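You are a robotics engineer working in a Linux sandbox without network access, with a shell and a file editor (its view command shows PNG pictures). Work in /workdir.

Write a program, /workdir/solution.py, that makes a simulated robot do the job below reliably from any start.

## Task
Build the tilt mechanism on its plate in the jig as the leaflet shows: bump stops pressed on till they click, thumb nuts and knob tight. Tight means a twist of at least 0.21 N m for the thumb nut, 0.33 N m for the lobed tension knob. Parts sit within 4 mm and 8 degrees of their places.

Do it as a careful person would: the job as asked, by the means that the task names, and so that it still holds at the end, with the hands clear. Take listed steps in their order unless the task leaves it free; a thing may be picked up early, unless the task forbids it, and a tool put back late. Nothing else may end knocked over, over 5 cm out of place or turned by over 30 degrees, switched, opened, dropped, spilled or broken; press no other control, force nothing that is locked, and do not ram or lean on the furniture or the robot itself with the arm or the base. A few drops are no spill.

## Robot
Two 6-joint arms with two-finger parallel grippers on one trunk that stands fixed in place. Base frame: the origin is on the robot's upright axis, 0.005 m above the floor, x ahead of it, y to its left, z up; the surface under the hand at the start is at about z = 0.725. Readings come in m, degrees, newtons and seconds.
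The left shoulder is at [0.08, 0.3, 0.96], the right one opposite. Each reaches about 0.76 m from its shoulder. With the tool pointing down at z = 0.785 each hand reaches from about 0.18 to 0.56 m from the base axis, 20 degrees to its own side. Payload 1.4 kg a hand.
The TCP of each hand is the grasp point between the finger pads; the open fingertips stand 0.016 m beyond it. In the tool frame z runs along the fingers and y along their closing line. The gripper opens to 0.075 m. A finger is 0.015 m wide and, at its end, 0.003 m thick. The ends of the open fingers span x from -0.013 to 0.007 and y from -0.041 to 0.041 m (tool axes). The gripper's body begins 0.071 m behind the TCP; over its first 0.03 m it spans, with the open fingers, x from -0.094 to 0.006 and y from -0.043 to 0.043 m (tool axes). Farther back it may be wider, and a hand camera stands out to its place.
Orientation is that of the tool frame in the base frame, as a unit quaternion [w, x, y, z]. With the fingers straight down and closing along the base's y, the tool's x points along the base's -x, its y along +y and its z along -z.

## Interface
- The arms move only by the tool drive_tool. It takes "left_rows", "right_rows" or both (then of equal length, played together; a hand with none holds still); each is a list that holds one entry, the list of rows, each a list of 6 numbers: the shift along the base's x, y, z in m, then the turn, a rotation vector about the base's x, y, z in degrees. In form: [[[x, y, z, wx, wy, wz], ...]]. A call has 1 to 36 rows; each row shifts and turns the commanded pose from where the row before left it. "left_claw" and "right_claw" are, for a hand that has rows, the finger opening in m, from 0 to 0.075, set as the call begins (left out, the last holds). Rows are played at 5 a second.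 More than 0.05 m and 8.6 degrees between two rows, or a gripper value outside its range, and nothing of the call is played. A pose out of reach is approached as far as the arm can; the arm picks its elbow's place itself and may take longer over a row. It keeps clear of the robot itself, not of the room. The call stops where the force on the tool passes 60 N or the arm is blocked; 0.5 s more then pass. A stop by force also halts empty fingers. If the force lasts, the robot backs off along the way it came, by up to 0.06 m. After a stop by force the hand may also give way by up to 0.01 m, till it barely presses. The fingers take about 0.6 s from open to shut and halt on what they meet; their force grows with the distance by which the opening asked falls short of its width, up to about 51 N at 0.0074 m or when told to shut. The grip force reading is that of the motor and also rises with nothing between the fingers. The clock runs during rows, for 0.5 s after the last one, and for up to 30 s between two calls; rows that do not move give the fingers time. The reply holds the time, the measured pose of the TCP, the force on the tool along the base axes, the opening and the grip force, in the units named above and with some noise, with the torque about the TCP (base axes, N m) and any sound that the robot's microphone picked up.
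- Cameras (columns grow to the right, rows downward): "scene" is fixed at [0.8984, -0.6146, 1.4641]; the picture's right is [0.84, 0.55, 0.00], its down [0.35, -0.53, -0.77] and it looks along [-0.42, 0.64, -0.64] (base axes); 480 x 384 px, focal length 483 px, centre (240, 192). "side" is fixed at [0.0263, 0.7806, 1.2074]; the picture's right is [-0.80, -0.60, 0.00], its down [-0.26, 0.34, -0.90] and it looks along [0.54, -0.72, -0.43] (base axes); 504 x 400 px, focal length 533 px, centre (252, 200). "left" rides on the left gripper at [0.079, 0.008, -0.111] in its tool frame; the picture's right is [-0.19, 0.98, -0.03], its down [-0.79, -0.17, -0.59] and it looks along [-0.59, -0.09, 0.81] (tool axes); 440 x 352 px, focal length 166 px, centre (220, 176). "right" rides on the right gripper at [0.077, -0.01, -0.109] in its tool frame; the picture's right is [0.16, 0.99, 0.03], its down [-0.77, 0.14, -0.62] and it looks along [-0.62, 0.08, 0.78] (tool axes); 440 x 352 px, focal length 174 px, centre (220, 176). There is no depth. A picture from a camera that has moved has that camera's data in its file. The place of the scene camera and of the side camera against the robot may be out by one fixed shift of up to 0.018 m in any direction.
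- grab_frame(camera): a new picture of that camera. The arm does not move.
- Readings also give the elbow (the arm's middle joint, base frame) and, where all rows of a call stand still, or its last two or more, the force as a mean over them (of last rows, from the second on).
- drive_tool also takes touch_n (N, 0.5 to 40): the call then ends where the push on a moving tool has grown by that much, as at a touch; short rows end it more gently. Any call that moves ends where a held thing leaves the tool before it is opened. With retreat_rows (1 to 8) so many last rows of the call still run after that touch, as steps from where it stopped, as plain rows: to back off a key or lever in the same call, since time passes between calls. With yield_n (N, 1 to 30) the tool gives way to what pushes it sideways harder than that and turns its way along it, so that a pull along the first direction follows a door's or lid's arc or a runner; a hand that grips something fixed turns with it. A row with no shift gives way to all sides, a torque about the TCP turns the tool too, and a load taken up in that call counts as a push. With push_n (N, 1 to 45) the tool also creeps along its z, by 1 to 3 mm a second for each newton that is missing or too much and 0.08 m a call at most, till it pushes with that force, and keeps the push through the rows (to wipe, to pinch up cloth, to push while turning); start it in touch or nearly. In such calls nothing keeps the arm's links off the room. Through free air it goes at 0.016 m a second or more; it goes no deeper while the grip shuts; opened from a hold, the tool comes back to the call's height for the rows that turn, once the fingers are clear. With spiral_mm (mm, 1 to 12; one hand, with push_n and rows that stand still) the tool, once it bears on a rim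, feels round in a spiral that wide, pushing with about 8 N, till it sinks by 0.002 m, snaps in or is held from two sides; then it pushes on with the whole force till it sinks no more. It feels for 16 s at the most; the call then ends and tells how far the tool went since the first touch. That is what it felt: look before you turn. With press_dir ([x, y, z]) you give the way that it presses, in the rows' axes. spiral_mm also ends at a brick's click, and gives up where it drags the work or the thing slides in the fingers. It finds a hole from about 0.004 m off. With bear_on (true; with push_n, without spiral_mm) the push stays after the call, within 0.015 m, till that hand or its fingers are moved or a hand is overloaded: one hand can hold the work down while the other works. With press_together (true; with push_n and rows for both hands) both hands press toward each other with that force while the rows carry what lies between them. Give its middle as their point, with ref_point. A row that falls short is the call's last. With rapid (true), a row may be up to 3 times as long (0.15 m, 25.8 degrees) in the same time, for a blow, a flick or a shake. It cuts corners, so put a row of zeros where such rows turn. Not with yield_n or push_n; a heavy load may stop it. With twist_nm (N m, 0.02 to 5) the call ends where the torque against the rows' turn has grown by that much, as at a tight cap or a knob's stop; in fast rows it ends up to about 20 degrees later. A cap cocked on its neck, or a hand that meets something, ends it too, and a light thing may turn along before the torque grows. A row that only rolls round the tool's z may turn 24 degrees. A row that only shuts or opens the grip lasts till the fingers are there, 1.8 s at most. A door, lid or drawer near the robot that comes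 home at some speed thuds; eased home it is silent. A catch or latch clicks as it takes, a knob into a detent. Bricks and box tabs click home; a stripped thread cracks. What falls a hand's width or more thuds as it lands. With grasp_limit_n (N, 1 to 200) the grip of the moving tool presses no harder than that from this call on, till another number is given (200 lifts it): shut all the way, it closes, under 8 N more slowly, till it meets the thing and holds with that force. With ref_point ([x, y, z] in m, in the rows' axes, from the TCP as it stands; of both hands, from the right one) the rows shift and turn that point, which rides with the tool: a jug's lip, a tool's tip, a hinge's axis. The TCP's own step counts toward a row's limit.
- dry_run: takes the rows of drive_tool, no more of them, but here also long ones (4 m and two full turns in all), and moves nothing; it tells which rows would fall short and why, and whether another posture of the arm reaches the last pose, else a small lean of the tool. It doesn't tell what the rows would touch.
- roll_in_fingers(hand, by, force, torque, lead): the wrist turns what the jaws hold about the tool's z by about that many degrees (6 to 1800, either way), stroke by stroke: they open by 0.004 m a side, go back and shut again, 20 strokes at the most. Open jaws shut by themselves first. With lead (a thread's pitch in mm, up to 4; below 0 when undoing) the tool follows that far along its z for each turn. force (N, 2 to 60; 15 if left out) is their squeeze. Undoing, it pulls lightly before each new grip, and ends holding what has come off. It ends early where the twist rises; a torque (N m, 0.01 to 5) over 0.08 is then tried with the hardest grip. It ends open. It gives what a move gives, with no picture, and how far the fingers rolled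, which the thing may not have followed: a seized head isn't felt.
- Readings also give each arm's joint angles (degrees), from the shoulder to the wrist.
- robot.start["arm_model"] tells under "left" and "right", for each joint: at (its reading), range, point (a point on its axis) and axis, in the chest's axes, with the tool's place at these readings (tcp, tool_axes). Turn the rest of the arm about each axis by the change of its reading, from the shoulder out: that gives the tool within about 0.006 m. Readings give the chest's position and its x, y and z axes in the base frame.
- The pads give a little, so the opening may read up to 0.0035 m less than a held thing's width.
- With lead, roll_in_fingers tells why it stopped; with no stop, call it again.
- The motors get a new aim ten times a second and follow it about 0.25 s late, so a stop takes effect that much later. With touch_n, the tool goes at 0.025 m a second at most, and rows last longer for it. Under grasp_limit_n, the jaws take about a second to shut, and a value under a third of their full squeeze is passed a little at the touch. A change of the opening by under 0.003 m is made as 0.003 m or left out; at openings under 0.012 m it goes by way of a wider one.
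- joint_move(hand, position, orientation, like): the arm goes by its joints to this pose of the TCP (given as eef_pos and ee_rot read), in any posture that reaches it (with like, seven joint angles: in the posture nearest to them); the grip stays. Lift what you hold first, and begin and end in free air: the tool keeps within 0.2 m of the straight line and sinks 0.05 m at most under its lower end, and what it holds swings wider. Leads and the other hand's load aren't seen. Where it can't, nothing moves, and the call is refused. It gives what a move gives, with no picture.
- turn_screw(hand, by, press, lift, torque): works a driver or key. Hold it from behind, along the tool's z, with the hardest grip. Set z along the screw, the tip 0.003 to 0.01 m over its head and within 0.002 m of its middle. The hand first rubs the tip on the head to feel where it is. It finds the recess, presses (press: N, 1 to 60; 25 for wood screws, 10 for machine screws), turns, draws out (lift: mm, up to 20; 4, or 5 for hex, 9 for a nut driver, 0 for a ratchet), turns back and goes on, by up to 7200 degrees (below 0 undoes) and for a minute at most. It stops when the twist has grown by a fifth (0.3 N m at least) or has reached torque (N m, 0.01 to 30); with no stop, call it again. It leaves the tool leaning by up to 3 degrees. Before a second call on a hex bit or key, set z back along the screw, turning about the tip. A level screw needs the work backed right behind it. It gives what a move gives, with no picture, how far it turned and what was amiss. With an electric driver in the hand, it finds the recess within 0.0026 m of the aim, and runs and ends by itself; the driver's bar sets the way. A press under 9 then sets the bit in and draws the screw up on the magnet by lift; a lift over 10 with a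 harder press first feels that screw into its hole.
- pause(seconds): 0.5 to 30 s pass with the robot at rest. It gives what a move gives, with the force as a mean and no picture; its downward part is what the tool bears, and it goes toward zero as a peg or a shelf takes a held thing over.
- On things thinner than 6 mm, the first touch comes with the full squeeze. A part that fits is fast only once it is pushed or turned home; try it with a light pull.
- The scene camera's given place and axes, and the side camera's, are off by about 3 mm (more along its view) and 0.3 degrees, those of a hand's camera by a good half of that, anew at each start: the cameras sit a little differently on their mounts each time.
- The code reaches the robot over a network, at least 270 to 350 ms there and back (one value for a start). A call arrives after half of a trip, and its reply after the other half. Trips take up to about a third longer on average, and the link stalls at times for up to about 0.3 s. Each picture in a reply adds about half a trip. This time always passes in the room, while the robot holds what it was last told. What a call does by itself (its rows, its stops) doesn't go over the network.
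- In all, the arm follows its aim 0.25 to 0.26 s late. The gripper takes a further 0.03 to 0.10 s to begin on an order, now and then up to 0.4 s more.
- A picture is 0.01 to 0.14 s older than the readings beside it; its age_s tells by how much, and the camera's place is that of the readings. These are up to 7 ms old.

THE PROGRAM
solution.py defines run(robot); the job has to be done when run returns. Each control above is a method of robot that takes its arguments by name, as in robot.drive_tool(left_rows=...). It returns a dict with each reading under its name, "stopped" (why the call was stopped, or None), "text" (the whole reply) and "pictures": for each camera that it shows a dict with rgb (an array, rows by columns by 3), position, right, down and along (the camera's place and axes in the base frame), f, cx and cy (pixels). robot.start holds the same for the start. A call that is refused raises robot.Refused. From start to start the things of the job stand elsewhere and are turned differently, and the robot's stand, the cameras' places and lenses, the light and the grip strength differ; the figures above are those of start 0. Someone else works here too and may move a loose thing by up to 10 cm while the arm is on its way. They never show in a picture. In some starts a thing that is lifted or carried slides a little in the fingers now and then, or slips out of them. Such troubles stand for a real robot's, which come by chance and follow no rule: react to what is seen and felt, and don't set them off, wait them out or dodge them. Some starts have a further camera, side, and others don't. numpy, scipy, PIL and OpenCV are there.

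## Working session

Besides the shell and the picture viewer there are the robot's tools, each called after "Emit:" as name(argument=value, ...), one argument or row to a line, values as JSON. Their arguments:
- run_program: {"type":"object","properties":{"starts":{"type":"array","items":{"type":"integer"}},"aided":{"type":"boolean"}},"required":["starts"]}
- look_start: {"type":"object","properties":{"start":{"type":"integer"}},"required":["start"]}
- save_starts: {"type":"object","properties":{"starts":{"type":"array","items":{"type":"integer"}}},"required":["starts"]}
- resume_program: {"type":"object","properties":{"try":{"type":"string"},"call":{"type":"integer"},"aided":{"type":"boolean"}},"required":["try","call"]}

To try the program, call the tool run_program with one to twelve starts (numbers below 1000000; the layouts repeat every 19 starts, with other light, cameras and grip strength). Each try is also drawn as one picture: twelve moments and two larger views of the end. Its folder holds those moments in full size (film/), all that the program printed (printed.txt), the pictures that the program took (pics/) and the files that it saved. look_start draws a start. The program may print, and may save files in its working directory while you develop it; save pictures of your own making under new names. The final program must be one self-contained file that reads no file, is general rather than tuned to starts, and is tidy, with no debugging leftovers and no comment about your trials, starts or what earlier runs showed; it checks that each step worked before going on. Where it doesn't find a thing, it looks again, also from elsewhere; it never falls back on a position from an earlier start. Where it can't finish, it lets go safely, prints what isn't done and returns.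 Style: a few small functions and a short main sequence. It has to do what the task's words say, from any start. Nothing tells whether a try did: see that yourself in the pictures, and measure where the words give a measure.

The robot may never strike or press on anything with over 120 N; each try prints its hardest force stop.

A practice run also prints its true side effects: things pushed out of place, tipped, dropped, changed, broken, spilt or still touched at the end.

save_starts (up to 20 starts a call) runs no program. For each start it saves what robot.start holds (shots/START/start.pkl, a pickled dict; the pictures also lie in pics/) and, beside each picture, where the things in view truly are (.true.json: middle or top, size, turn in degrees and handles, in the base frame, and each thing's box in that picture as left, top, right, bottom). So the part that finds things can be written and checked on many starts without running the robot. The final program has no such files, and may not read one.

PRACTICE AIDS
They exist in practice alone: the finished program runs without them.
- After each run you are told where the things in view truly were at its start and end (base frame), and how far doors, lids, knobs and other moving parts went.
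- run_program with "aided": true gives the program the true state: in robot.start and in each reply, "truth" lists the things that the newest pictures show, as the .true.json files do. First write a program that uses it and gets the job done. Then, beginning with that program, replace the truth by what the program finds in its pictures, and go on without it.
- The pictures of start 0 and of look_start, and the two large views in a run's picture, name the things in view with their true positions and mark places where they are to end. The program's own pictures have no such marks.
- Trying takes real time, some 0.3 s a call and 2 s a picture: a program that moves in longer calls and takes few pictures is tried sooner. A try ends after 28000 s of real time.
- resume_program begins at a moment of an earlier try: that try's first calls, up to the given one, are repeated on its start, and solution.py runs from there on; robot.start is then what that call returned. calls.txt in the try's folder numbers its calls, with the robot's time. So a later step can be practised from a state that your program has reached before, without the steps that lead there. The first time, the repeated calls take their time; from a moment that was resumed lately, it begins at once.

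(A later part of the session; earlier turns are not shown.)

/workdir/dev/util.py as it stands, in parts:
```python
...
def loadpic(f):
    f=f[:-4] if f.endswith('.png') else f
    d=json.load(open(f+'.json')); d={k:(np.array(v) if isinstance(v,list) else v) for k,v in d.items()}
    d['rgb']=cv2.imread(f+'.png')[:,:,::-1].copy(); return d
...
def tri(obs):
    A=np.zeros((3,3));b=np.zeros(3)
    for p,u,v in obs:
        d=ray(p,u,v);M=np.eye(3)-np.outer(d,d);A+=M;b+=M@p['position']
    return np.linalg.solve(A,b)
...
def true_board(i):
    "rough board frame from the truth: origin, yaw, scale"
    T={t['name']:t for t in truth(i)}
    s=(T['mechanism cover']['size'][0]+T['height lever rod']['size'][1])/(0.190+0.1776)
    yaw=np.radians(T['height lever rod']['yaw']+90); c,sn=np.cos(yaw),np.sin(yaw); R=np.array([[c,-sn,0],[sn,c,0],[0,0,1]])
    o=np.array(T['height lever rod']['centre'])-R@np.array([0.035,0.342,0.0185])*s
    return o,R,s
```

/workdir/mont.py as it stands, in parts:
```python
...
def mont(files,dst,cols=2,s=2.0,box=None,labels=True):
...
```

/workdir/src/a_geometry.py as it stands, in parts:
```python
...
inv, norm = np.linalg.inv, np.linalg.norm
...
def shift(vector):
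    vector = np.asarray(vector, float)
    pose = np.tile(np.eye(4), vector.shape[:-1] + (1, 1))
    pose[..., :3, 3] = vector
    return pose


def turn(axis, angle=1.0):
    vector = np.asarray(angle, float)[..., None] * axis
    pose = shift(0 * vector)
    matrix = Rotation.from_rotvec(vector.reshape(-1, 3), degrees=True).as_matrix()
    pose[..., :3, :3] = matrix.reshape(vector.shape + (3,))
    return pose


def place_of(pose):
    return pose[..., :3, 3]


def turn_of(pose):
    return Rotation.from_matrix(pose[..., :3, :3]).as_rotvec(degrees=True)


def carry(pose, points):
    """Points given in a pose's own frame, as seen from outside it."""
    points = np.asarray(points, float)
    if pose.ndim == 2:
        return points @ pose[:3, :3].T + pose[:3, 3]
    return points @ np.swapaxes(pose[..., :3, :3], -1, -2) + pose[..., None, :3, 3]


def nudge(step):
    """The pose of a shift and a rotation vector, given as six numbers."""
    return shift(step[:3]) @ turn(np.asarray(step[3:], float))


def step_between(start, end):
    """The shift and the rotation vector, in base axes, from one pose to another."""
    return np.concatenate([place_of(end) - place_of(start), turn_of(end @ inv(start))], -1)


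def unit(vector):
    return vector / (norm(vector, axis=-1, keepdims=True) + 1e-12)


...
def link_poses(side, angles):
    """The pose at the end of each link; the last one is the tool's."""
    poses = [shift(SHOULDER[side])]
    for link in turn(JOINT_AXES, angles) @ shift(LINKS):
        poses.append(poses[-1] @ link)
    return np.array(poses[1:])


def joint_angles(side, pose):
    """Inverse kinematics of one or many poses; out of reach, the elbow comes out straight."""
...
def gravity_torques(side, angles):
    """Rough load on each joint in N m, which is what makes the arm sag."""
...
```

```bash
cd /workdir && cat > src/b_belief.py <<'E'
from a_geometry import *
# ---------------------------------------------------------------- what the robot believes

class Belief:
    """Kalman filter over the jig's pose and size and over the errors of both arms' readings.

    The work is described in the jig's frame: origin under the plate's middle on the board's top,
    lengths as designed. An arm errs by joint offsets, sag, its camera's seat and some play.
    """
    JIG, SIZE = slice(0, 6), 6
    ARM = {"left": 7, "right": 31}
    PLAY = np.array([0.08, 0.08, 0.08, 0.1, 0.12, 0.12])

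    def __init__(self):
        arm = np.r_[[2.5] * 6, [0.15] * 6, [1.7] * 3, [0.17] * 3, self.PLAY]
        self.mean = np.r_[520, 0, 740, 0, 0, 0, 0.95, np.zeros(48)]
        self.cover = np.diag(np.r_[20, 20, 10, 0.1, 0.1, 4, 0.03, arm, arm] ** 2)

    @property
    def size(self):
        return self.mean[self.SIZE]

    def to_base(self, pose):
        pose = pose.copy()
        pose[..., :3, 3] *= self.size
        return nudge(self.mean[self.JIG]) @ pose

    def to_jig(self, pose, mean=None):
        mean = self.mean if mean is None else mean
        pose = inv(nudge(mean[self.JIG])) @ pose
        pose[..., :3, 3] /= mean[self.SIZE]
        return pose

    def joint_errors(self, side, angles, mean):
        offset, sag, _, play = mean[self.ARM[side]:][:24].reshape(4, 6)
        return offset + sag * gravity_torques(side, angles) + play

    def tool(self, side, reading, mean=None):
        """Where in the jig's frame a tool is that reads this pose."""
        mean = self.mean if mean is None else mean
        angles = joint_angles(side, reading)
        bent = link_poses(side, angles + self.joint_errors(side, angles, mean))[-1]
        return self.to_jig(bent @ inv(link_poses(side, angles)[-1]) @ reading, mean)

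    def reading(self, side, pose):
        """What the tool reads when it is at this pose in the jig's frame."""
        wanted = angles = joint_angles(side, self.to_base(pose))
        for _ in range(3):
            angles = wanted - self.joint_errors(side, angles, self.mean)
        return link_poses(side, angles)[-1]

    def seat(self, side, mount, mean=None):
        """The camera's pose on its tool."""
        mean = self.mean if mean is None else mean
        pose = mount @ nudge(mean[self.ARM[side] + 12:][:6])
        pose[:3, 3] /= mean[self.SIZE]
        return pose

    def expect(self, side, reading, mount):
        """The camera's pose in the jig's frame, and how it changes with the state."""
        def camera(mean):
            return self.tool(side, reading, mean) @ self.seat(side, mount, mean)
        pose, slope = camera(self.mean), np.zeros((6, len(self.mean)))
        for i in np.r_[0:7, self.ARM[side]:self.ARM[side] + 24]:
            slope[:, i] = step_between(pose, camera(self.mean + 1e-4 * (np.arange(len(self.mean)) == i))) / 1e-4
        return pose, slope

    def learn(self, side, reading, mount, seen, weight):
        """Take in a camera pose found in a picture; weight is the picture's information on it."""
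        prior = self.mean
        for _ in range(3):
            pose, slope = self.expect(side, reading, mount)
            gain = self.cover @ slope.T @ inv(np.eye(6) + weight @ slope @ self.cover @ slope.T) @ weight
            self.mean = prior + gain @ (step_between(pose, seen) + slope @ (self.mean - prior))
        self.cover = self.cover - gain @ slope @ self.cover
        self.cover = (self.cover + self.cover.T) / 2

    def moved(self, side, change):
        """The play of each joint is forgotten as far as that joint has turned."""
        play = np.arange(6) + self.ARM[side] + 18
        keep = np.ones(len(self.mean))
        keep[play] = np.exp(-0.05 - (np.abs(change) + np.abs(change).mean()) / 20)
        self.mean = self.mean * keep
        self.cover = self.cover * np.outer(keep, keep)
        self.cover[play, play] += (1 - keep[play] ** 2) * self.PLAY ** 2

    def doubt_jig(self, amount):
        """The jig lies loose on the table and may have slid by about this much."""
        self.cover[[0, 1, 5], [0, 1, 5]] += (amount * np.array([1, 1, 0.25])) ** 2
E
cat > src/c_view.py <<'E'
from b_belief import *
# ---------------------------------------------------------------- pictures and the jig in them

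PLATE_TOP, TABLE = 4, -12
BOARD = np.array([(180., -400), (180, 400), (-120, 400), (-120, -400)])
PLATE = np.array([(85., -120), (85, -92), (56, -60), (56, 20), (85, 46.3), (85, 120)])
PLATE = np.r_[PLATE, PLATE[::-1] * [-1, 1]]
PLATE_EDGES = {1: (.08, .92), 2: (.04, .96), 3: (.08, .92), 4: (.04, .36), 5: (.06, .18), 11: (.06, .18)}


def camera_pose(picture):
    pose = shift(1000 * np.array(picture["position"]))
    axes = np.array([picture["right"], picture["down"], picture["along"]]).T
    pose[:3, :3] = Rotation.from_matrix(axes).as_matrix()
    return pose


class View:
    """A picture with its camera's pose in the jig's frame; free marks what the hand doesn't hide."""

    def __init__(self, picture, pose):
        self.rgb = np.asarray(picture["rgb"], np.float32)
        self.focal, self.centre = picture["f"], np.array([picture["cx"], picture["cy"]]) - 0.5
        self.pose = pose
        self.free = np.pad(np.ones(np.subtract(self.rgb.shape[:2], 4), np.uint8), 2)

    def depth(self, points):
        return (points - place_of(self.pose)) @ self.pose[:3, 2]

    def project(self, points):
        local = (points - place_of(self.pose)) @ self.pose[:3, :3]
        return self.focal * local[..., :2] / np.maximum(local[..., 2:], 1) + self.centre

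    def hide(self, corners):
        hull = cv2.convexHull(self.project(corners).clip(-4000, 4000).round().astype(np.int32))
        cv2.fillConvexPoly(self.free, hull, 0)
        cv2.polylines(self.free, [hull], True, 0, 5)

    def shows(self, pixels):
        return sample(self.free, pixels, cv2.INTER_NEAREST) > 0

    def across(self, points, outward, along):
        """The unit normals in the picture of edges that run through these points."""
        pixels = self.project(points)
        normals = unit(self.project(points + along) - pixels)[..., ::-1] * [1, -1]
        return normals * np.sign(np.sum((self.project(points + outward) - pixels) * normals, -1))[..., None]

    def slopes(self, points, normals):
        """How many pixels each edge moves along its normal for a mm that its point moves."""
        local = (points - place_of(self.pose)) @ self.pose[:3, :3]
        back = -np.sum(normals * local[:, :2], 1) / local[:, 2]
        return (np.c_[normals, back] * self.focal / local[:, 2:]) @ self.pose[:3, :3].T


def sample(image, pixels, method=cv2.INTER_LINEAR):
    """The image's values at an array of pixel places."""
    flat = np.asarray(pixels, np.float32).reshape(-1, 2).clip(-4000, 4000)
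    grid = np.resize(flat, (len(flat) // 256 + 1, 256, 2))
    values = cv2.remap(image, grid, None, method, borderMode=cv2.BORDER_REPLICATE)
    return values.reshape((-1,) + image.shape[2:])[:len(flat)].reshape(pixels.shape[:-1] + image.shape[2:])


def woodness(rgb):
    red, blue = rgb[..., 0], rgb[..., 2]
    return np.clip(5 * (red - blue) / (red + blue + 40), 0, 1)


def edge_profiles(image, pixels, normals, reach):
    """Offsets along the normals, and the height of the image's step at each of them."""
    pitch, blur = (0.5, 0.8) if reach < 6 else (1.0, 2.5)
    offsets = np.arange(-reach - 3 * blur, reach + 3 * blur + 0.01, pitch)
    line = pixels[:, None] + normals[:, None] * offsets[:, None]
    aside = (normals[:, ::-1] * [1, -1])[:, None]
    values = sum(sample(image, line + k * aside, cv2.INTER_CUBIC) for k in (-1, 0, 1)) / 3
    return offsets, gaussian_filter1d(values, blur / pitch, axis=1, order=1) * 2.5 * blur / pitch


def strongest(offsets, steps, reach):
    """The offset and height of each profile's best step; the height is 0 where it has no peak."""
    best = np.where(np.abs(offsets) <= reach, steps * (1 - 0.3 * (offsets / reach) ** 2), -np.inf).argmax(1)
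    before, peak, after = (steps[np.arange(len(best)), best + k] for k in (-1, 0, 1))
    between = np.clip(0.5 * (before - after) / np.minimum(before - 2 * peak + after, -1e-9), -1, 1)
    return offsets[best] + between * (offsets[1] - offsets[0]), peak * (peak >= np.maximum(before, after))


def jig_outline():
    """Points on the plate's and the board's outline: place, direction, and the height of the edge's foot."""
    pieces = [(BOARD[i], BOARD[(i + 1) % 4], (.01, .99), 0, -10.6, 8) for i in range(4)]
    for i, span in PLATE_EDGES.items():
        a, b = PLATE[i], PLATE[(i + 1) % 12]
        pieces += [(a, b, span, PLATE_TOP, 0, 3), (b * [-1, 1], a * [-1, 1], 1 - np.array(span), PLATE_TOP, 0, 3)]
    rows = [[*(a + t * (b - a)), top, *unit(b - a), 0, foot] for a, b, span, top, foot, gap in pieces
            for t in np.linspace(*span, int(norm(b - a) * abs(span[1] - span[0]) / gap) + 1)]
    return np.split(np.array(rows), [3, 6], axis=1)


JIG_OUTLINE = jig_outline()


def jig_edges(view, reach):
    """The outline's points that show as edges: the points, the pixels found and their normals."""
    points, along, foot = JIG_OUTLINE
    outward, on_plate = np.cross(along, Z), points[:, 2] > 0
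    facing = np.sum((place_of(view.pose) - points) * outward, 1) > 0
    points = np.where(facing[:, None], np.c_[points[:, :2], foot], points)
    pixels, normals = view.project(points), view.across(points, outward, along)
    keep = view.shows(pixels) & (view.depth(points) > 30)
    points, pixels, normals, on_plate = points[keep], pixels[keep], normals[keep], on_plate[keep]
    if len(points) < 10:
        return points, pixels, normals
    red, blue = view.rgb[..., 0], view.rgb[..., 2]
    layers = np.dstack([red / 100, (blue - red) / 50]) if reach < 6 else woodness(view.rgb)[..., None] * np.float32([1, -1])
    offsets, steps = edge_profiles(layers, pixels, normals, reach)
    offsets, heights = strongest(offsets, np.where(on_plate[:, None], steps[..., 0], steps[..., 1]), reach)
    good = heights > 0.25
    return points[good], (pixels + normals * (offsets + 0.18)[:, None])[good], normals[good]


def track_jig(view, cover):
    """Move the view's pose till the jig's outline lies on its edges.

    Returns the picture's information on that pose and how many points agree.
    """
    expected, weight, agree = view.pose, np.zeros((6, 6)), 0
    doubt = np.sqrt(np.trace(cover[:3, :3]) + 9 * np.trace(cover[3:, 3:]))
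    for reach in [r for r in (40, 30, 20, 12, 8) if r < 4 * doubt] + [5, 3, 2.5]:
        points, found, normals = jig_edges(view, reach)
        if len(points) < 10:
            return np.zeros((6, 6)), 0
        spread = max(reach / 6, 0.4)
        for _ in range(4):
            miss = np.sum((view.project(points) - found) * normals, 1)
            slopes = view.slopes(points, normals)
            slopes = np.c_[-slopes, np.radians(np.cross(slopes, points - place_of(view.pose)))]
            trust = 0.5 / (spread ** 2 + miss ** 2)
            weight = slopes.T @ (slopes * trust[:, None])
            pull = slopes.T @ (trust * miss) + inv(cover) @ step_between(expected, view.pose)
            view.pose = stepped(view.pose, -np.linalg.solve(weight + inv(cover), pull))
        agree = np.sum(np.abs(miss) < 0.7)
    return weight, agree


def plan_points(xs, ys, height):
    """A level grid of points: rows run along x, columns along y."""
    return np.stack(np.broadcast_arrays(xs[:, None], ys[None, :], float(height)), -1)


def search_jig(view, reach):
    """Where the jig's pattern of wood fits best, as a pose in the frame that the view now has."""
    xs, ys = np.arange(-200 - reach, 261 + reach, 4.), np.arange(-480 - reach, 481 + reach, 4.)
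    points = plan_points(xs, ys, 0)
    pixels = view.project(points)
    wood = (sample(woodness(view.rgb), pixels) - 0.4) * (view.shows(pixels) & (view.depth(points) > 30))
    fits = []
    for heading in np.arange(-24, 25, 2.):
        pattern = np.full((116, 241), -0.5, np.float32)
        for outline, value in ((BOARD, 1), (PLATE, -3)):
            corners = (0.95 * outline @ turn(Z, heading)[:2, :2].T / 0.95 + [200, 480]) / 4
            cv2.fillPoly(pattern, [corners[:, ::-1].round().astype(np.int32)], value)
        _, score, _, (column, row) = cv2.minMaxLoc(cv2.matchTemplate(np.float32(wood), pattern, cv2.TM_CCORR))
        fits.append((score, 4 * row - reach, 4 * column - reach, heading))
    _, x, y, heading = max(fits)
    return shift([x, y, 0]) @ turn(Z, heading)
E
sed -i 's|(0.95 \* outline @ turn(Z, heading)\[:2, :2\].T / 0.95 + \[200, 480\])|(outline @ turn(Z, heading)[:2, :2].T + [200, 480])|' src/c_view.py
python - <<'E'
p='/workdir/src/a_geometry.py';s=open(p).read()
s=s.replace('''def unit(vector):''','''def stepped(pose, step):
    """The pose after such a step."""
    return shift(place_of(pose)) @ nudge(step) @ shift(-place_of(pose)) @ pose


def unit(vector):''')
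open(p,'w').write(s)
E
cat > src/d_hand.py <<'E'
from c_view import *
# ---------------------------------------------------------------- the hands

def box_corners(xs, ys, zs):
    return np.array([(x, y, z) for x in xs for y in ys for z in zs], float)


def hand_solids(gap):
    """Convex corners of both fingers and of the gripper's body, in the tool's frame."""
    finger = np.r_[box_corners((-9, 7), (0, 3), [16]), box_corners((-94, 7), (0, 22), [-64, -72])] + gap / 2 * Y
    return [finger, finger * [1, -1, 1], box_corners((-94, 6), (-48, 48), (-71, -140))]


class Hand:
    """One arm with its gripper and camera; it takes and gives poses in the jig's frame."""

    def __init__(self, robot, belief, side):
        self.robot, self.belief, self.side = robot, belief, side
        self.reply, self.reading = robot.start, None
        self.take(robot.start)
        self.mount = inv(self.reading) @ camera_pose(robot.start["pictures"][side])

    def take(self, reply):
        before, self.reply = self.reading, reply
        w, x, y, z = self.read("ee_rot")
        self.reading = shift(1000 * self.read("eef_pos"))
        self.reading[:3, :3] = Rotation.from_quat([x, y, z, w]).as_matrix()
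        if before is not None:
            self.belief.moved(self.side, joint_angles(self.side, self.reading) - joint_angles(self.side, before))

    def read(self, name):
        return np.array(self.reply[f"{self.side}_{name}"])

    @property
    def pose(self):
        return self.belief.tool(self.side, self.reading)

    @property
    def gap(self):
        return 1000 * self.read("gripper_width") / self.belief.size

    def rows_through(self, poses, speed):
        """Rows that take the tool through these poses on straight lines, easing in and out of each."""
        path = [self.reading]
        for pose in poses:
            start, goal = path[-1], self.belief.reading(self.side, pose)
            first, last = joint_angles(self.side, np.array([start, goal]))
            swing = norm(turn_of(goal @ inv(start)))
            count = int(max(6.5 * norm(place_of(goal - start)) / speed, swing / 5.5, np.abs(last - first).max() / 8)) + 1
            for t in np.arange(1, count + 1) / count:
                t -= 0.04 * np.sin(2 * np.pi * t)
                path.append(link_poses(self.side, first + t * (last - first))[-1])
                path[-1][:3, 3] = place_of(start + t * (goal - start))
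        path = np.array(path)
        return step_between(path[:-1], path[1:]) * [1e-3, 1e-3, 1e-3, 1, 1, 1]

    def drive(self, rows, gap=None, **options):
        if gap is not None:
            options[f"{self.side}_claw"] = float(np.clip(gap * self.belief.size / 1000, 0, 0.075))
        for first in range(0, len(rows), 36):
            options[f"{self.side}_rows"] = [np.asarray(rows[first:first + 36], float).tolist()]
            self.take(self.robot.drive_tool(**options))
            if self.reply["stopped"]:
                break
        return self.reply["stopped"]

    def move(self, *poses, speed=230, **options):
        return self.drive(self.rows_through(poses, speed), **options)

    def look(self):
        """Take a picture and learn from the jig in it."""
        picture = self.robot.grab_frame(camera=self.side)["pictures"][self.side]
        reading = camera_pose(picture) @ inv(self.mount)
        mount = inv(self.reading) @ camera_pose(picture)
        pose, slope = self.belief.expect(self.side, self.reading, mount)
        view = View(picture, pose)
        for solid in hand_solids(self.gap * self.belief.size):
            view.hide(carry(self.pose, solid / self.belief.size))
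        cover = slope @ self.belief.cover @ slope.T
        weight, view.agree = track_jig(view, cover)
        view.miss = step_between(pose, view.pose)
        if view.agree >= 25:
            self.belief.learn(self.side, self.reading, mount, view.pose, weight)
        view.seat = self.belief.seat(self.side, mount)
        view.pose = self.pose @ view.seat
        return view
E
cat > dev/harness.py <<'E'
"dev only: logging wrapper round the robot"
import pickle,time,numpy as np,cv2,os
np.set_printoptions(precision=2,suppress=True,linewidth=200)
def say(*a): print(*[round(float(x),2) if isinstance(x,(float,np.floating)) else x for x in a],file=open('log.txt','a'))
class Logged:
    def __init__(s,robot,n=0):
        s._r=robot;s.start=robot.start;s.Refused=robot.Refused;s.n=n;s.t=robot.start['t'];s.truth=robot.start.get('truth');s.last=robot.start
        s.f=open('calls.pkl','ab');pickle.dump(('start',{},{k:v for k,v in robot.start.items() if k!='pictures'}),s.f)
    def __getattr__(s,name):
        if name.startswith('_'): raise AttributeError(name)
        def f(**k):
            r=getattr(s._r,name)(**k);s.n+=1;s.t=r.get('t',s.t);s.truth=r.get('truth',s.truth);s.last=r
            pickle.dump((name,k,{a:b for a,b in r.items() if a!='pictures'}),s.f);s.f.flush()
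            return r
        return f
def load_calls(d):
    out=[];f=open(d+'/calls.pkl','rb')
    while True:
        try: out.append(pickle.load(f))
        except EOFError: return out
E
cat > tmp/t2.py <<'E'
import sys,pickle,time,glob;sys.path[:0]=['/workdir/src','/workdir/dev','/workdir']
from d_hand import *
import util;from mont import mont
np.set_printoptions(precision=2,suppress=True,linewidth=200)
# coarse search on all starts
for i in range(19):
    st=pickle.load(open(f'shots/{i}/start.pkl','rb'));b=Belief();p=st['pictures']['scene'];t=time.time()
    v=View(p,b.to_jig(camera_pose(p)));J=b.to_base(search_jig(v,200));o,R,s=util.true_board(i);o=o+R@[.009,0,0]
    print(i,place_of(J)-o*1e3,round(turn_of(J)[2]-np.degrees(np.arctan2(R[1,0],R[0,0])),1),end=' | ')
print(time.time()-t)
class Fake:
    def __init__(s,run):
        s.log=pickle.load(open(run+'/log.pkl','rb'));s.fs=sorted(f for f in glob.glob(run+'/pics/*.png') if '/000_' not in f);s.k=0
        s.start=dict(s.log[0][1]);s.start['pictures']={c:util.loadpic(f'{run}/pics/000_{c}') for c in('left','right','scene')}
    def grab_frame(s,camera): s.k+=1;return {'pictures':{camera:util.loadpic(s.fs[s.k-1])}}
ims=[]
for i in (0,3,7,9,13,16):
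    r=Fake(f'runs/005_start{i}');b=Belief();H={h:Hand(r,b,h) for h in('left','right')};p=r.start['pictures']['scene']
    J=b.to_base(search_jig(View(p,b.to_jig(camera_pose(p))),200));b.mean[:6]=step_between(np.eye(4),J);t=time.time();out=[]
    for l in r.log[1:]:
        if l[0]=='drive_tool':
            for h in H.values(): h.take(l[2])
        elif l[0]=='grab_frame':
            c=l[1]['camera']
            if c not in H: r.k+=1;continue
            v=H[c].look();out.append('%s%d:%.1f/%.2f'%(c[0],v.agree,norm(v.miss[:3]),norm(v.miss[3:])))
            if len(out) in(1,14): ims.append(np.uint8(v.rgb[...,::-1]*(0.5+.5*v.free[...,None]))+0)
    o,R,s=util.true_board(i);o=o+R@[.009,0,0]
    print(i,'%.2fs/pic'%((time.time()-t)/len(out)),' '.join(out));print('  jig',b.mean[:3]-o*1e3,b.mean[3:6],'%.4f %.4f'%(b.size,s*.9583),np.sqrt(np.diag(b.cover))[:7]*[1,1,1,1,1,1,100])
    for k in(7,31): print('  ',*b.mean[k:k+18].reshape(3,6))
mont(ims,'tmp/a.png',4,1)
E
OMP_NUM_THREADS=1 python tmp/t2.py
```

```text
0 [-9.44 -0.23  2.97] 0.0 | 1 [14.99  3.01 -0.98] 0.0 | 2 [ 13.28 -15.3   -9.83] -1.0 | 3 [6.06 8.54 5.87] 0.0 | 4 [ 10.7  -26.12  -1.13] 0.0 | 5 [ 6.69 -9.8  -0.83] 0.0 | 6 [ -9.28 -26.06  -7.23] 1.0 | 7 [10.56  8.02  8.02] -0.0 | 8 [ 17.94 -17.    -7.68] -1.0 | 9 [  7.07 -13.13  -6.18] 0.0 | 10 [ -0.67 -16.88  -2.08] 1.0 | 11 [-0.7   3.08  0.87] 0.0 | 12 [-0.26  6.33  2.82] 0.0 | 13 [-9.26 -7.09  2.57] -1.0 | 14 [-6.29 -3.18  4.52] 0.0 | 15 [  1.1  -12.46   8.52] 1.0 | 16 [-10.72 -15.87   2.12] 0.0 | 17 [11.12 -0.66 -1.48] 1.0 | 18 [-13.79  -1.38  -9.03] 1.0 | 0.05001688003540039
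0 0.06s/pic l205:24.6/4.20 l173:9.5/0.63 l53:5.4/0.56 l47:2.3/0.19 l191:1.6/0.30 l82:3.0/0.53 l153:2.4/0.32 l187:1.4/0.31 l167:2.1/0.31 l194:2.9/0.17 l209:1.8/0.25 l194:1.7/0.22 l194:2.6/0.45 l177:1.6/0.11 l129:0.4/0.08 l209:0.8/0.38 r217:9.9/2.81 r212:6.0/0.50 r86:1.3/0.22 r83:2.4/0.20 r108:2.9/0.35 r147:2.3/0.23 r194:1.8/0.11 r120:1.5/0.19 r192:2.9/0.27 r137:1.9/0.29 r177:1.6/0.16 r213:1.8/0.14
  jig [-4.92  6.98  4.57] [0.14 0.13 4.64] 0.9953 0.9828 [0.57 0.81 1.19 0.05 0.07 0.08 0.1 ]
   [ 1.01  1.77 -4.87  5.93 -0.68 -2.2 ] [-0.   -0.01  0.28  0.4   0.02 -0.  ] [-0.74  0.69 -0.89  0.02 -0.07 -0.05]
   [ 1.28 -2.68  1.05  0.17  2.77  2.14] [-0.    0.13 -0.01  0.05  0.06 -0.  ] [-1.29 -0.82  2.04  0.12  0.06  0.1 ]
3 0.07s/pic l143:12.6/2.37 l120:3.2/0.29 l50:2.6/0.17 l45:2.2/0.23 l137:1.4/0.28 l61:2.7/0.43 l104:0.4/0.16 l153:1.2/0.24 l175:1.1/0.26 l190:1.3/0.29 l153:0.8/0.23 l136:1.1/0.23 l220:1.3/0.38 l152:1.2/0.23 l116:0.5/0.14 l252:0.5/0.38 r253:7.4/3.71 r200:2.5/0.16 r102:1.6/0.22 r74:0.5/0.13 r167:1.3/0.48 r197:1.5/0.40 r193:1.2/0.34 r125:1.1/0.35 r192:1.5/0.42 r140:1.4/0.22 r183:1.2/0.30 r242:1.1/0.41
  jig [-3.46  5.76  0.88] [ 0.1   0.5  -1.59] 0.9776 0.9776 [0.58 0.74 1.17 0.06 0.07 0.08 0.1 ]
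   [-0.2  -0.78 -0.19  0.92 -1.19  1.68] [0.   0.06 0.11 0.15 0.01 0.  ] [ 1.43  0.86 -0.1  -0.05  0.   -0.03]
   [-0.74 -0.69 -0.13  1.19 -1.57  2.5 ] [-0.    0.07  0.12  0.21  0.02 -0.  ] [ 0.08  1.22 -1.21  0.1   0.13  0.13]
7 0.06s/pic l238:23.7/5.60 l282:7.1/0.32 l81:3.6/0.11 l44:1.0/0.09 l96:1.7/0.34 l93:1.7/0.30 l183:0.9/0.24 l169:1.2/0.25 l218:2.8/0.36 l201:1.7/0.36 l160:2.1/0.29 l206:2.2/0.43 r119:15.0/2.37 r76:5.2/0.30 r46:1.4/0.17 r36:1.3/0.29 r200:5.3/0.53 r161:2.6/0.27 r141:0.9/0.22 r122:1.4/0.29 r212:1.9/0.27 r135:2.9/0.19 r129:0.4/0.22 r246:3.1/0.21
  jig [-3.14 -6.56 -4.57] [-0.07  0.54 -7.37] 0.9429 0.9333 [0.64 0.88 1.31 0.06 0.08 0.1  0.12]
   [-1.1  -1.26 -0.08 -2.04 -0.04  5.46] [-0.    0.12  0.06  0.07  0.   -0.  ] [ 1.03  1.29  1.41  0.21  0.01 -0.01]
   [-1.73  0.72 -0.07  1.44 -0.92 -1.38] [0.   0.02 0.01 0.06 0.02 0.  ] [-2.04  0.6   1.8   0.14  0.    0.07]
9 0.06s/pic l263:7.9/4.07 l196:5.2/0.15 l63:1.4/0.13 l45:1.8/0.13 l149:1.7/0.40 l79:0.7/0.45 l150:2.0/0.23 l157:1.3/0.25 l167:2.2/0.25 l211:2.5/0.47 l129:1.8/0.39 l128:1.8/0.45 l170:1.1/0.37 l150:1.0/0.19 l95:3.3/0.65 l211:1.5/0.41 r190:11.2/4.68 r141:4.3/1.07 r51:0.8/0.62 r65:3.6/0.51 r150:2.1/0.54 r84:3.5/0.61 r235:2.3/1.14 r171:2.5/0.28 r204:2.7/0.78 r206:3.4/0.53 r181:1.5/0.40 r243:4.5/0.61
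  jig [  2.57 -10.43   2.78] [-0.22  0.52  3.35] 0.9318 0.9228 [0.57 0.75 1.26 0.06 0.07 0.08 0.1 ]
   [-0.24 -1.5   0.11 -1.35  2.24 -1.76] [-0.    0.13 -0.05  0.13  0.08 -0.  ] [-0.65 -0.41 -1.66  0.1  -0.17 -0.14]
   [-0.61  2.15 -5.78  6.27  0.46 -3.98] [0.   0.06 0.33 0.42 0.01 0.  ] [ 1.06  0.68  2.82 -0.13  0.18  0.1 ]
13 0.06s/pic l175:9.1/5.79 l172:2.4/0.37 l47:1.5/0.16 l40:2.9/0.18 l66:1.4/0.37 l82:1.9/0.23 l122:0.2/0.13 l101:0.6/0.07 l158:2.8/0.10 l173:0.9/0.26 l108:0.7/0.23 l152:1.1/0.09 l118:1.2/0.20 l218:0.9/0.21 r117:14.4/2.28 r87:2.3/0.18 r58:0.6/0.10 r59:0.3/0.13 r204:3.2/0.32 r142:0.9/0.27 r206:0.6/0.25 r132:1.1/0.28 r214:0.8/0.35 r175:2.5/0.31 r172:0.9/0.14 r232:0.6/0.17
  jig [ 2.54 -4.06 -2.33] [-0.    0.34  0.3 ] 0.9667 0.9619 [0.62 0.9  1.29 0.06 0.08 0.09 0.11]
   [-1.27 -1.03 -0.36 -1.95 -0.9   3.83] [ 0.    0.09  0.15  0.14 -0.02  0.  ] [-0.41 -0.13  0.26  0.25  0.08  0.09]
   [-1.16 -0.74  0.28 -0.26 -1.21 -3.11] [-0.    0.06  0.08  0.05  0.02 -0.  ] [-0.06 -0.08  1.03  0.04 -0.02 -0.03]
16 0.07s/pic l260:23.5/1.05 l234:3.2/0.37 l74:1.3/0.05 l39:1.1/0.13 l122:2.8/0.42 l88:3.0/0.38 l167:0.5/0.25 l169:1.1/0.26 l202:1.9/0.31 l188:1.5/0.42 l162:2.0/0.26 l124:0.8/0.28 l201:1.2/0.48 r94:31.2/0.90 r63:2.2/0.22 r40:0.9/0.05 r35:0.2/0.09 r214:1.8/0.25 r184:1.0/0.21 r174:1.3/0.20 r142:0.8/0.17 r228:1.4/0.28 r135:2.4/0.24 r148:0.9/0.15 r226:0.6/0.11
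  jig [-1.35  2.06 -2.06] [-0.11  0.5   0.11] 0.9427 0.9385 [0.63 0.87 1.36 0.06 0.08 0.09 0.12]
   [ 0.   -1.31  0.67 -0.62 -0.63  0.18] [-0.    0.1   0.05  0.18 -0.01 -0.  ] [-0.08  0.44 -2.55  0.03  0.03  0.03]
   [ 0.47 -0.26  0.53 -0.37  1.16 -1.63] [-0.    0.05 -0.03 -0.02  0.01 -0.  ] [ 1.05 -0.07  1.35  0.03  0.08  0.03]
```

View /workdir/tmp/a.png

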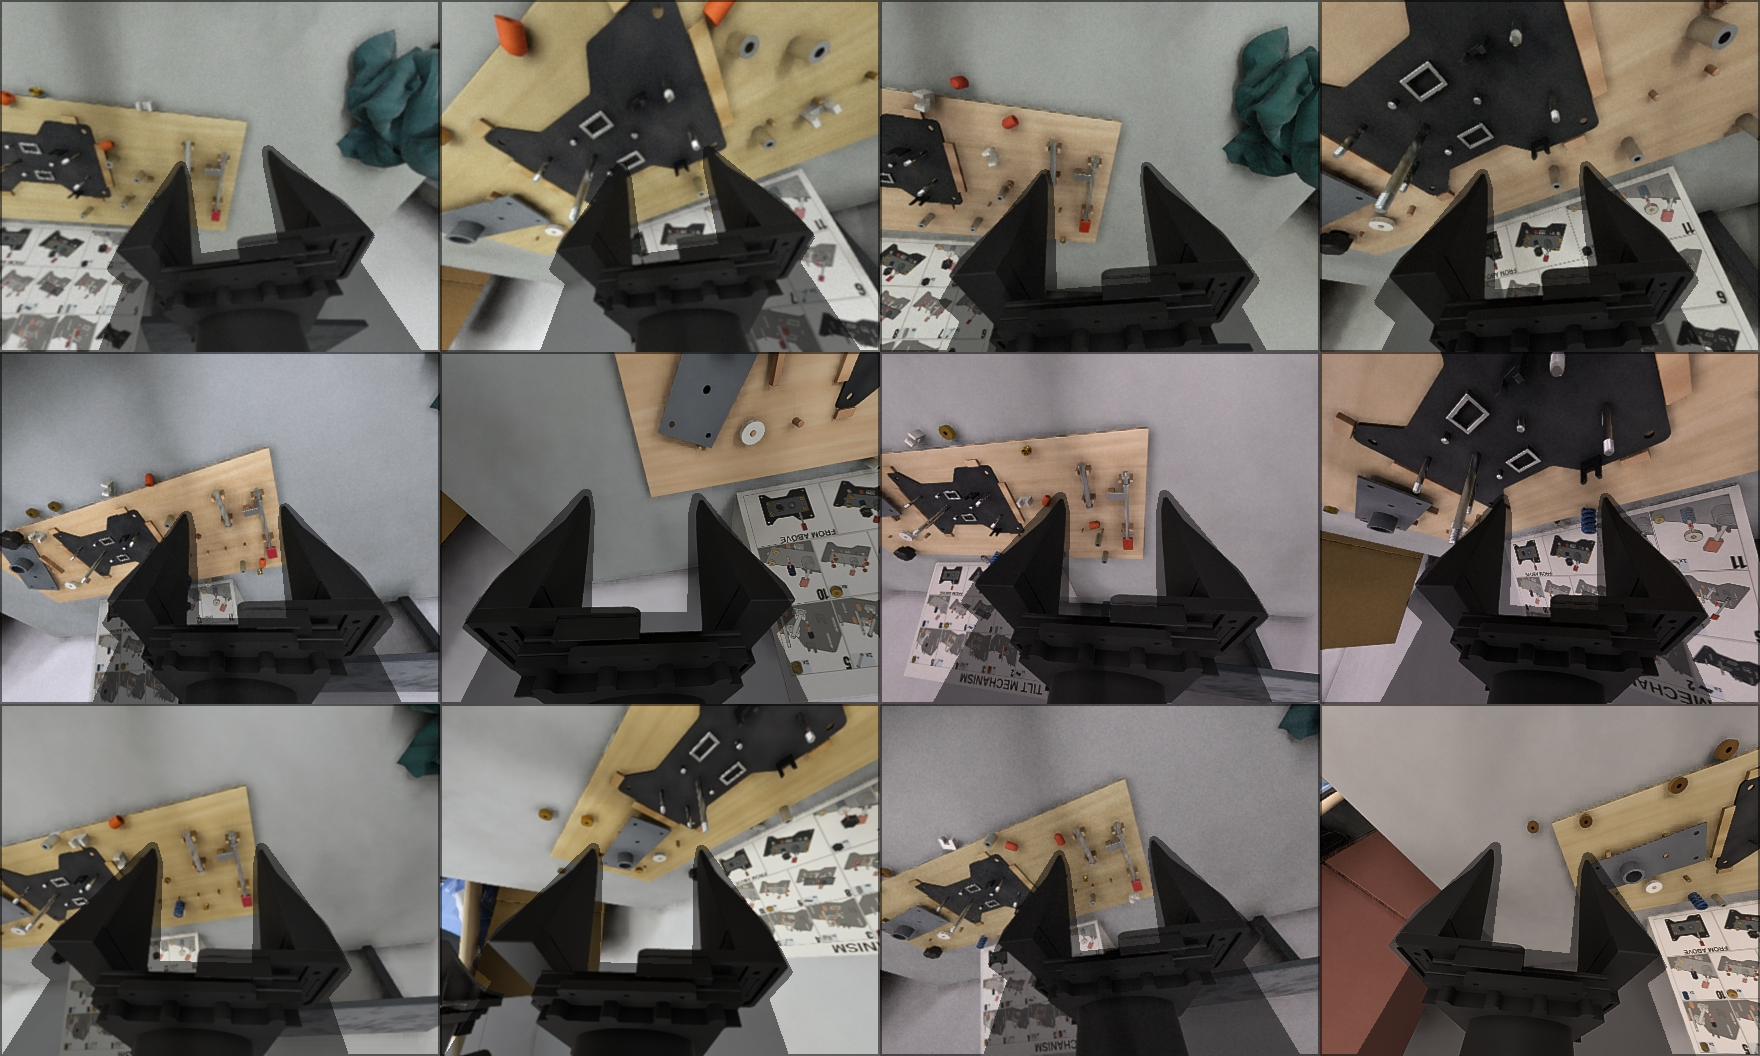

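```bash
cd /workdir && cat > tmp/t3.py <<'E'
import sys,pickle,time,glob;sys.path[:0]=['/workdir/src','/workdir/dev','/workdir']
from d_hand import *
import util
np.set_printoptions(precision=2,suppress=True,linewidth=200)
exec(open('tmp/t2.py').read().split('print(time.time()-t)')[1].split('ims=[]')[0])
D={}
for i in (0,3,7,9,13,16):
    r=Fake(f'runs/005_start{i}');b=Belief();H={h:Hand(r,b,h) for h in('left','right')};p=r.start['pictures']['scene']
    J=b.to_base(search_jig(View(p,b.to_jig(camera_pose(p))),200));b.mean[:6]=step_between(np.eye(4),J);obs=[];prev={h:joint_angles(h,H[h].reading) for h in H};dirs={h:np.zeros(6) for h in H}
    for l in r.log[1:]:
        if l[0]=='drive_tool':
            for h in H.values():
                h.take(l[2]);q=joint_angles(h.side,h.reading);d=q-prev[h.side];dirs[h.side]=np.where(abs(d)>.5,np.sign(d),dirs[h.side]);prev[h.side]=q
        elif l[0]=='grab_frame':
            c=l[1]['camera']
            if c not in H: r.k+=1;continue
            v=H[c].look();cov=np.diag([10,10,10,2,2,2.])**2;w,n=track_jig(v,cov)
            obs.append(dict(side=c,reading=H[c].reading,mount=inv(H[c].reading)@camera_pose(util.loadpic(r.fs[r.k-1])),seen=v.pose,w=w,dir=dirs[c].copy(),n=n))
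    D[i]=(obs,b.mean.copy(),util.true_board(i)[2]*.9583)
pickle.dump(D,open('tmp/obs.pkl','wb'))
E
OMP_NUM_THREADS=1 python tmp/t3.py; cat > tmp/t4.py <<'E'
import sys,pickle,time,glob;sys.path[:0]=['/workdir/src','/workdir/dev','/workdir']
from d_hand import *
from scipy.linalg import block_diag
from scipy.optimize import minimize
np.set_printoptions(precision=2,suppress=True,linewidth=200)
D=pickle.load(open('tmp/obs.pkl','rb'));S=[]
for i,(obs,mean,st) in D.items():
    b=Belief();m0=b.mean.copy();m0[:6]=mean[:6];m0[3:5]=0;m0[6]=st;b.mean=mean.copy();b.mean[25:31]=0;b.mean[49:]=0;F={};y=[];N=[]
    def add(k,M,side=None):
        if side: M=np.c_[M,0*M] if side=='left' else np.c_[0*M,M]
        F.setdefault(k,[]).append(M)
    for o in obs:
        h=o['side'];pose,A=b.expect(h,o['reading'],o['mount']);k=b.ARM[h];y.append(step_between(pose,o['seen'])+A@(b.mean-m0));N.append(inv(o['w']+np.eye(6)*.01))
        q=joint_angles(h,o['reading']);g=gravity_torques(h,q);Aq=A[:,k:k+6]
        add('jig',A[:,[0,1,2,5]]);add('tilt',A[:,3:5]);add('size',A[:,6:7]*.01)
        add('off123',Aq[:,:3],h);add('off456',Aq[:,3:],h);add('sag23',(Aq*g)[:,1:3],h);add('sag45',(Aq*g)[:,3:5],h);add('mp',A[:,k+12:k+15],h);add('mr',A[:,k+15:k+18],h)
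        add('lash45',(Aq*np.tanh(g/.03))[:,3:5],h);add('dir123',(Aq*o['dir'])[:,:3],h);add('dir456',(Aq*o['dir'])[:,3:],h);add('gain',Aq*np.radians(q),h);add('base',-A[:,:3],h);add('baser',-A[:,3:5],h)
        L=link_poses(h,q);add('len',np.array([np.r_[pose[:3,:3].T@pose[:3,:3]@nudge(b.mean[:6])[:3,:3].T@L[j][:3,2],0,0,0] for j in(1,2,3,5)]).T,h)
        add('sin',np.c_[Aq*np.sin(np.radians(2*q)),Aq*np.cos(np.radians(2*q))],h)
        add('camz',A[:,k+14:k+15]*np.linalg.norm(place_of(pose)[2])/200,h)
        F.setdefault('_q',[]).append(Aq)
    K={k:np.vstack(v)@np.vstack(v).T for k,v in F.items() if k!='_q'}
    K['play123']=block_diag(*[a[:,:3]@a[:,:3].T for a in F['_q']]);K['play456']=block_diag(*[a[:,3:]@a[:,3:].T for a in F['_q']]);K['N']=block_diag(*N)
    S.append((K,np.concatenate(y),{k:np.vstack(v) for k,v in F.items()}))
sig=dict(jig=10,tilt=.1,size=.3,off123=2,off456=2.5,sag23=.15,sag45=.15,mp=1.7,mr=.17,lash45=.1,dir123=.05,dir456=.05,gain=.1,base=.5,baser=.1,len=.5,sin=.05,camz=.3,play123=.08,play456=.1,N=1);keys=list(sig)
def f(l):
    c=0;g=np.zeros(len(l))
    for K,y,_ in S:
        C=sum(K[k]*np.exp(2*x) for k,x in zip(keys,l));Ci=inv(C);a=Ci@y;c+=.5*(y@a+np.linalg.slogdet(C)[1]);M=Ci-np.outer(a,a)
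        g+=[np.sum(M*K[k])*np.exp(2*x) for k,x in zip(keys,l)]
    return c,g
r=minimize(f,np.log(list(sig.values())),jac=True,method='L-BFGS-B');print(r.fun,{k:round(float(np.exp(x)),3) for k,x in zip(keys,r.x)})
for j,k in enumerate(keys):
    l=r.x.copy();l[j]=-9
    if k!='N': print(k,round(f(l)[0]-r.fun,1),end='; ')
print()
for K,y,F in S:
    a=np.linalg.solve(sum(K[k]*np.exp(2*x) for k,x in zip(keys,r.x)),y)
    print(*[(k,F[k].T@a*np.exp(2*r.x[keys.index(k)])).__repr__().replace('array','') for k in('tilt','size','sag23','sag45','lash45','dir123','dir456')])
E
OMP_NUM_THREADS=1 python tmp/t4.py
```

```text
-109.76559975607981 {'jig': 0.0, 'tilt': 0.817, 'size': 0.33, 'off123': 1.041, 'off456': 2.432, 'sag23': 0.089, 'sag45': 0.467, 'mp': 0.845, 'mr': 0.073, 'lash45': 0.089, 'dir123': 0.064, 'dir456': 0.024, 'gain': 0.03, 'base': 4.6, 'baser': 0.285, 'len': 1.73, 'sin': 0.0, 'camz': 1.902, 'play123': 0.101, 'play456': 0.061, 'N': 0.69}
jig 0.0; tilt 71.9; size 2.1; off123 1083.4; off456 6687.9; sag23 31.7; sag45 23.5; mp 26.8; mr 1.8; lash45 3.6; dir123 28.5; dir456 3.2; gain 0.0; base 224.5; baser 37.5; len 49.7; sin 0.0; camz 21.0; play123 1459.9; play456 182.5; 
('tilt', ([0.06, 0.66])) ('size', ([0.34])) ('sag23', ([ 0.13, -0.06,  0.07,  0.03])) ('sag45', ([0.78, 0.41, 0.34, 0.67])) ('lash45', ([0.09, 0.13, 0.02, 0.06])) ('dir123', ([-0.08,  0.  , -0.04, -0.07,  0.01,  0.01])) ('dir456', ([ 0.03, -0.03, -0.05,  0.  ,  0.01, -0.01]))
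('tilt', ([0.1 , 1.29])) ('size', ([-0.01])) ('sag23', ([0.07, 0.02, 0.05, 0.  ])) ('sag45', ([0.11, 0.37, 0.41, 0.47])) ('lash45', ([ 0.01,  0.04, -0.05,  0.07])) ('dir123', ([-0.08, -0.01,  0.01, -0.07, -0.  , -0.01])) ('dir456', ([-0.  ,  0.  , -0.01,  0.01,  0.01,  0.01]))
('tilt', ([0.13, 1.29])) ('size', ([0.35])) ('sag23', ([ 0.08, -0.01,  0.03, -0.02])) ('sag45', ([0.29, 0.01, 0.18, 0.27])) ('lash45', ([0.02, 0.02, 0.06, 0.09])) ('dir123', ([-0.08,  0.02,  0.04, -0.06, -0.03, -0.04])) ('dir456', ([ 0.  , -0.  , -0.01, -0.01,  0.01,  0.01]))
('tilt', ([0.01, 1.19])) ('size', ([0.4])) ('sag23', ([ 0.07,  0.02,  0.2 , -0.01])) ('sag45', ([0.23, 0.28, 0.61, 0.28])) ('lash45', ([-0.03,  0.09, -0.06,  0.08])) ('dir123', ([-0.06,  0.04,  0.03, -0.15,  0.04, -0.11])) ('dir456', ([ 0.01, -0.01,  0.  ,  0.02,  0.01,  0.03]))
('tilt', ([0.01, 0.84])) ('size', ([0.11])) ('sag23', ([0.07, 0.03, 0.05, 0.01])) ('sag45', ([0.28, 0.06, 0.17, 0.15])) ('lash45', ([0.07, 0.02, 0.03, 0.06])) ('dir123', ([-0.07,  0.  ,  0.01, -0.05,  0.03,  0.01])) ('dir456', ([-0.  , -0.  , -0.01, -0.  , -0.  ,  0.  ]))
('tilt', ([-0.  ,  1.27])) ('size', ([-0.04])) ('sag23', ([ 0.08,  0.03,  0.03, -0.01])) ('sag45', ([0.27, 0.01, 0.13, 0.17])) ('lash45', ([ 0.04, -0.01, -0.02,  0.06])) ('dir123', ([-0.1 , -0.  ,  0.01, -0.04,  0.03,  0.01])) ('dir456', ([ 0.01, -0.  , -0.01, -0.  , -0.  ,  0.01]))
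```

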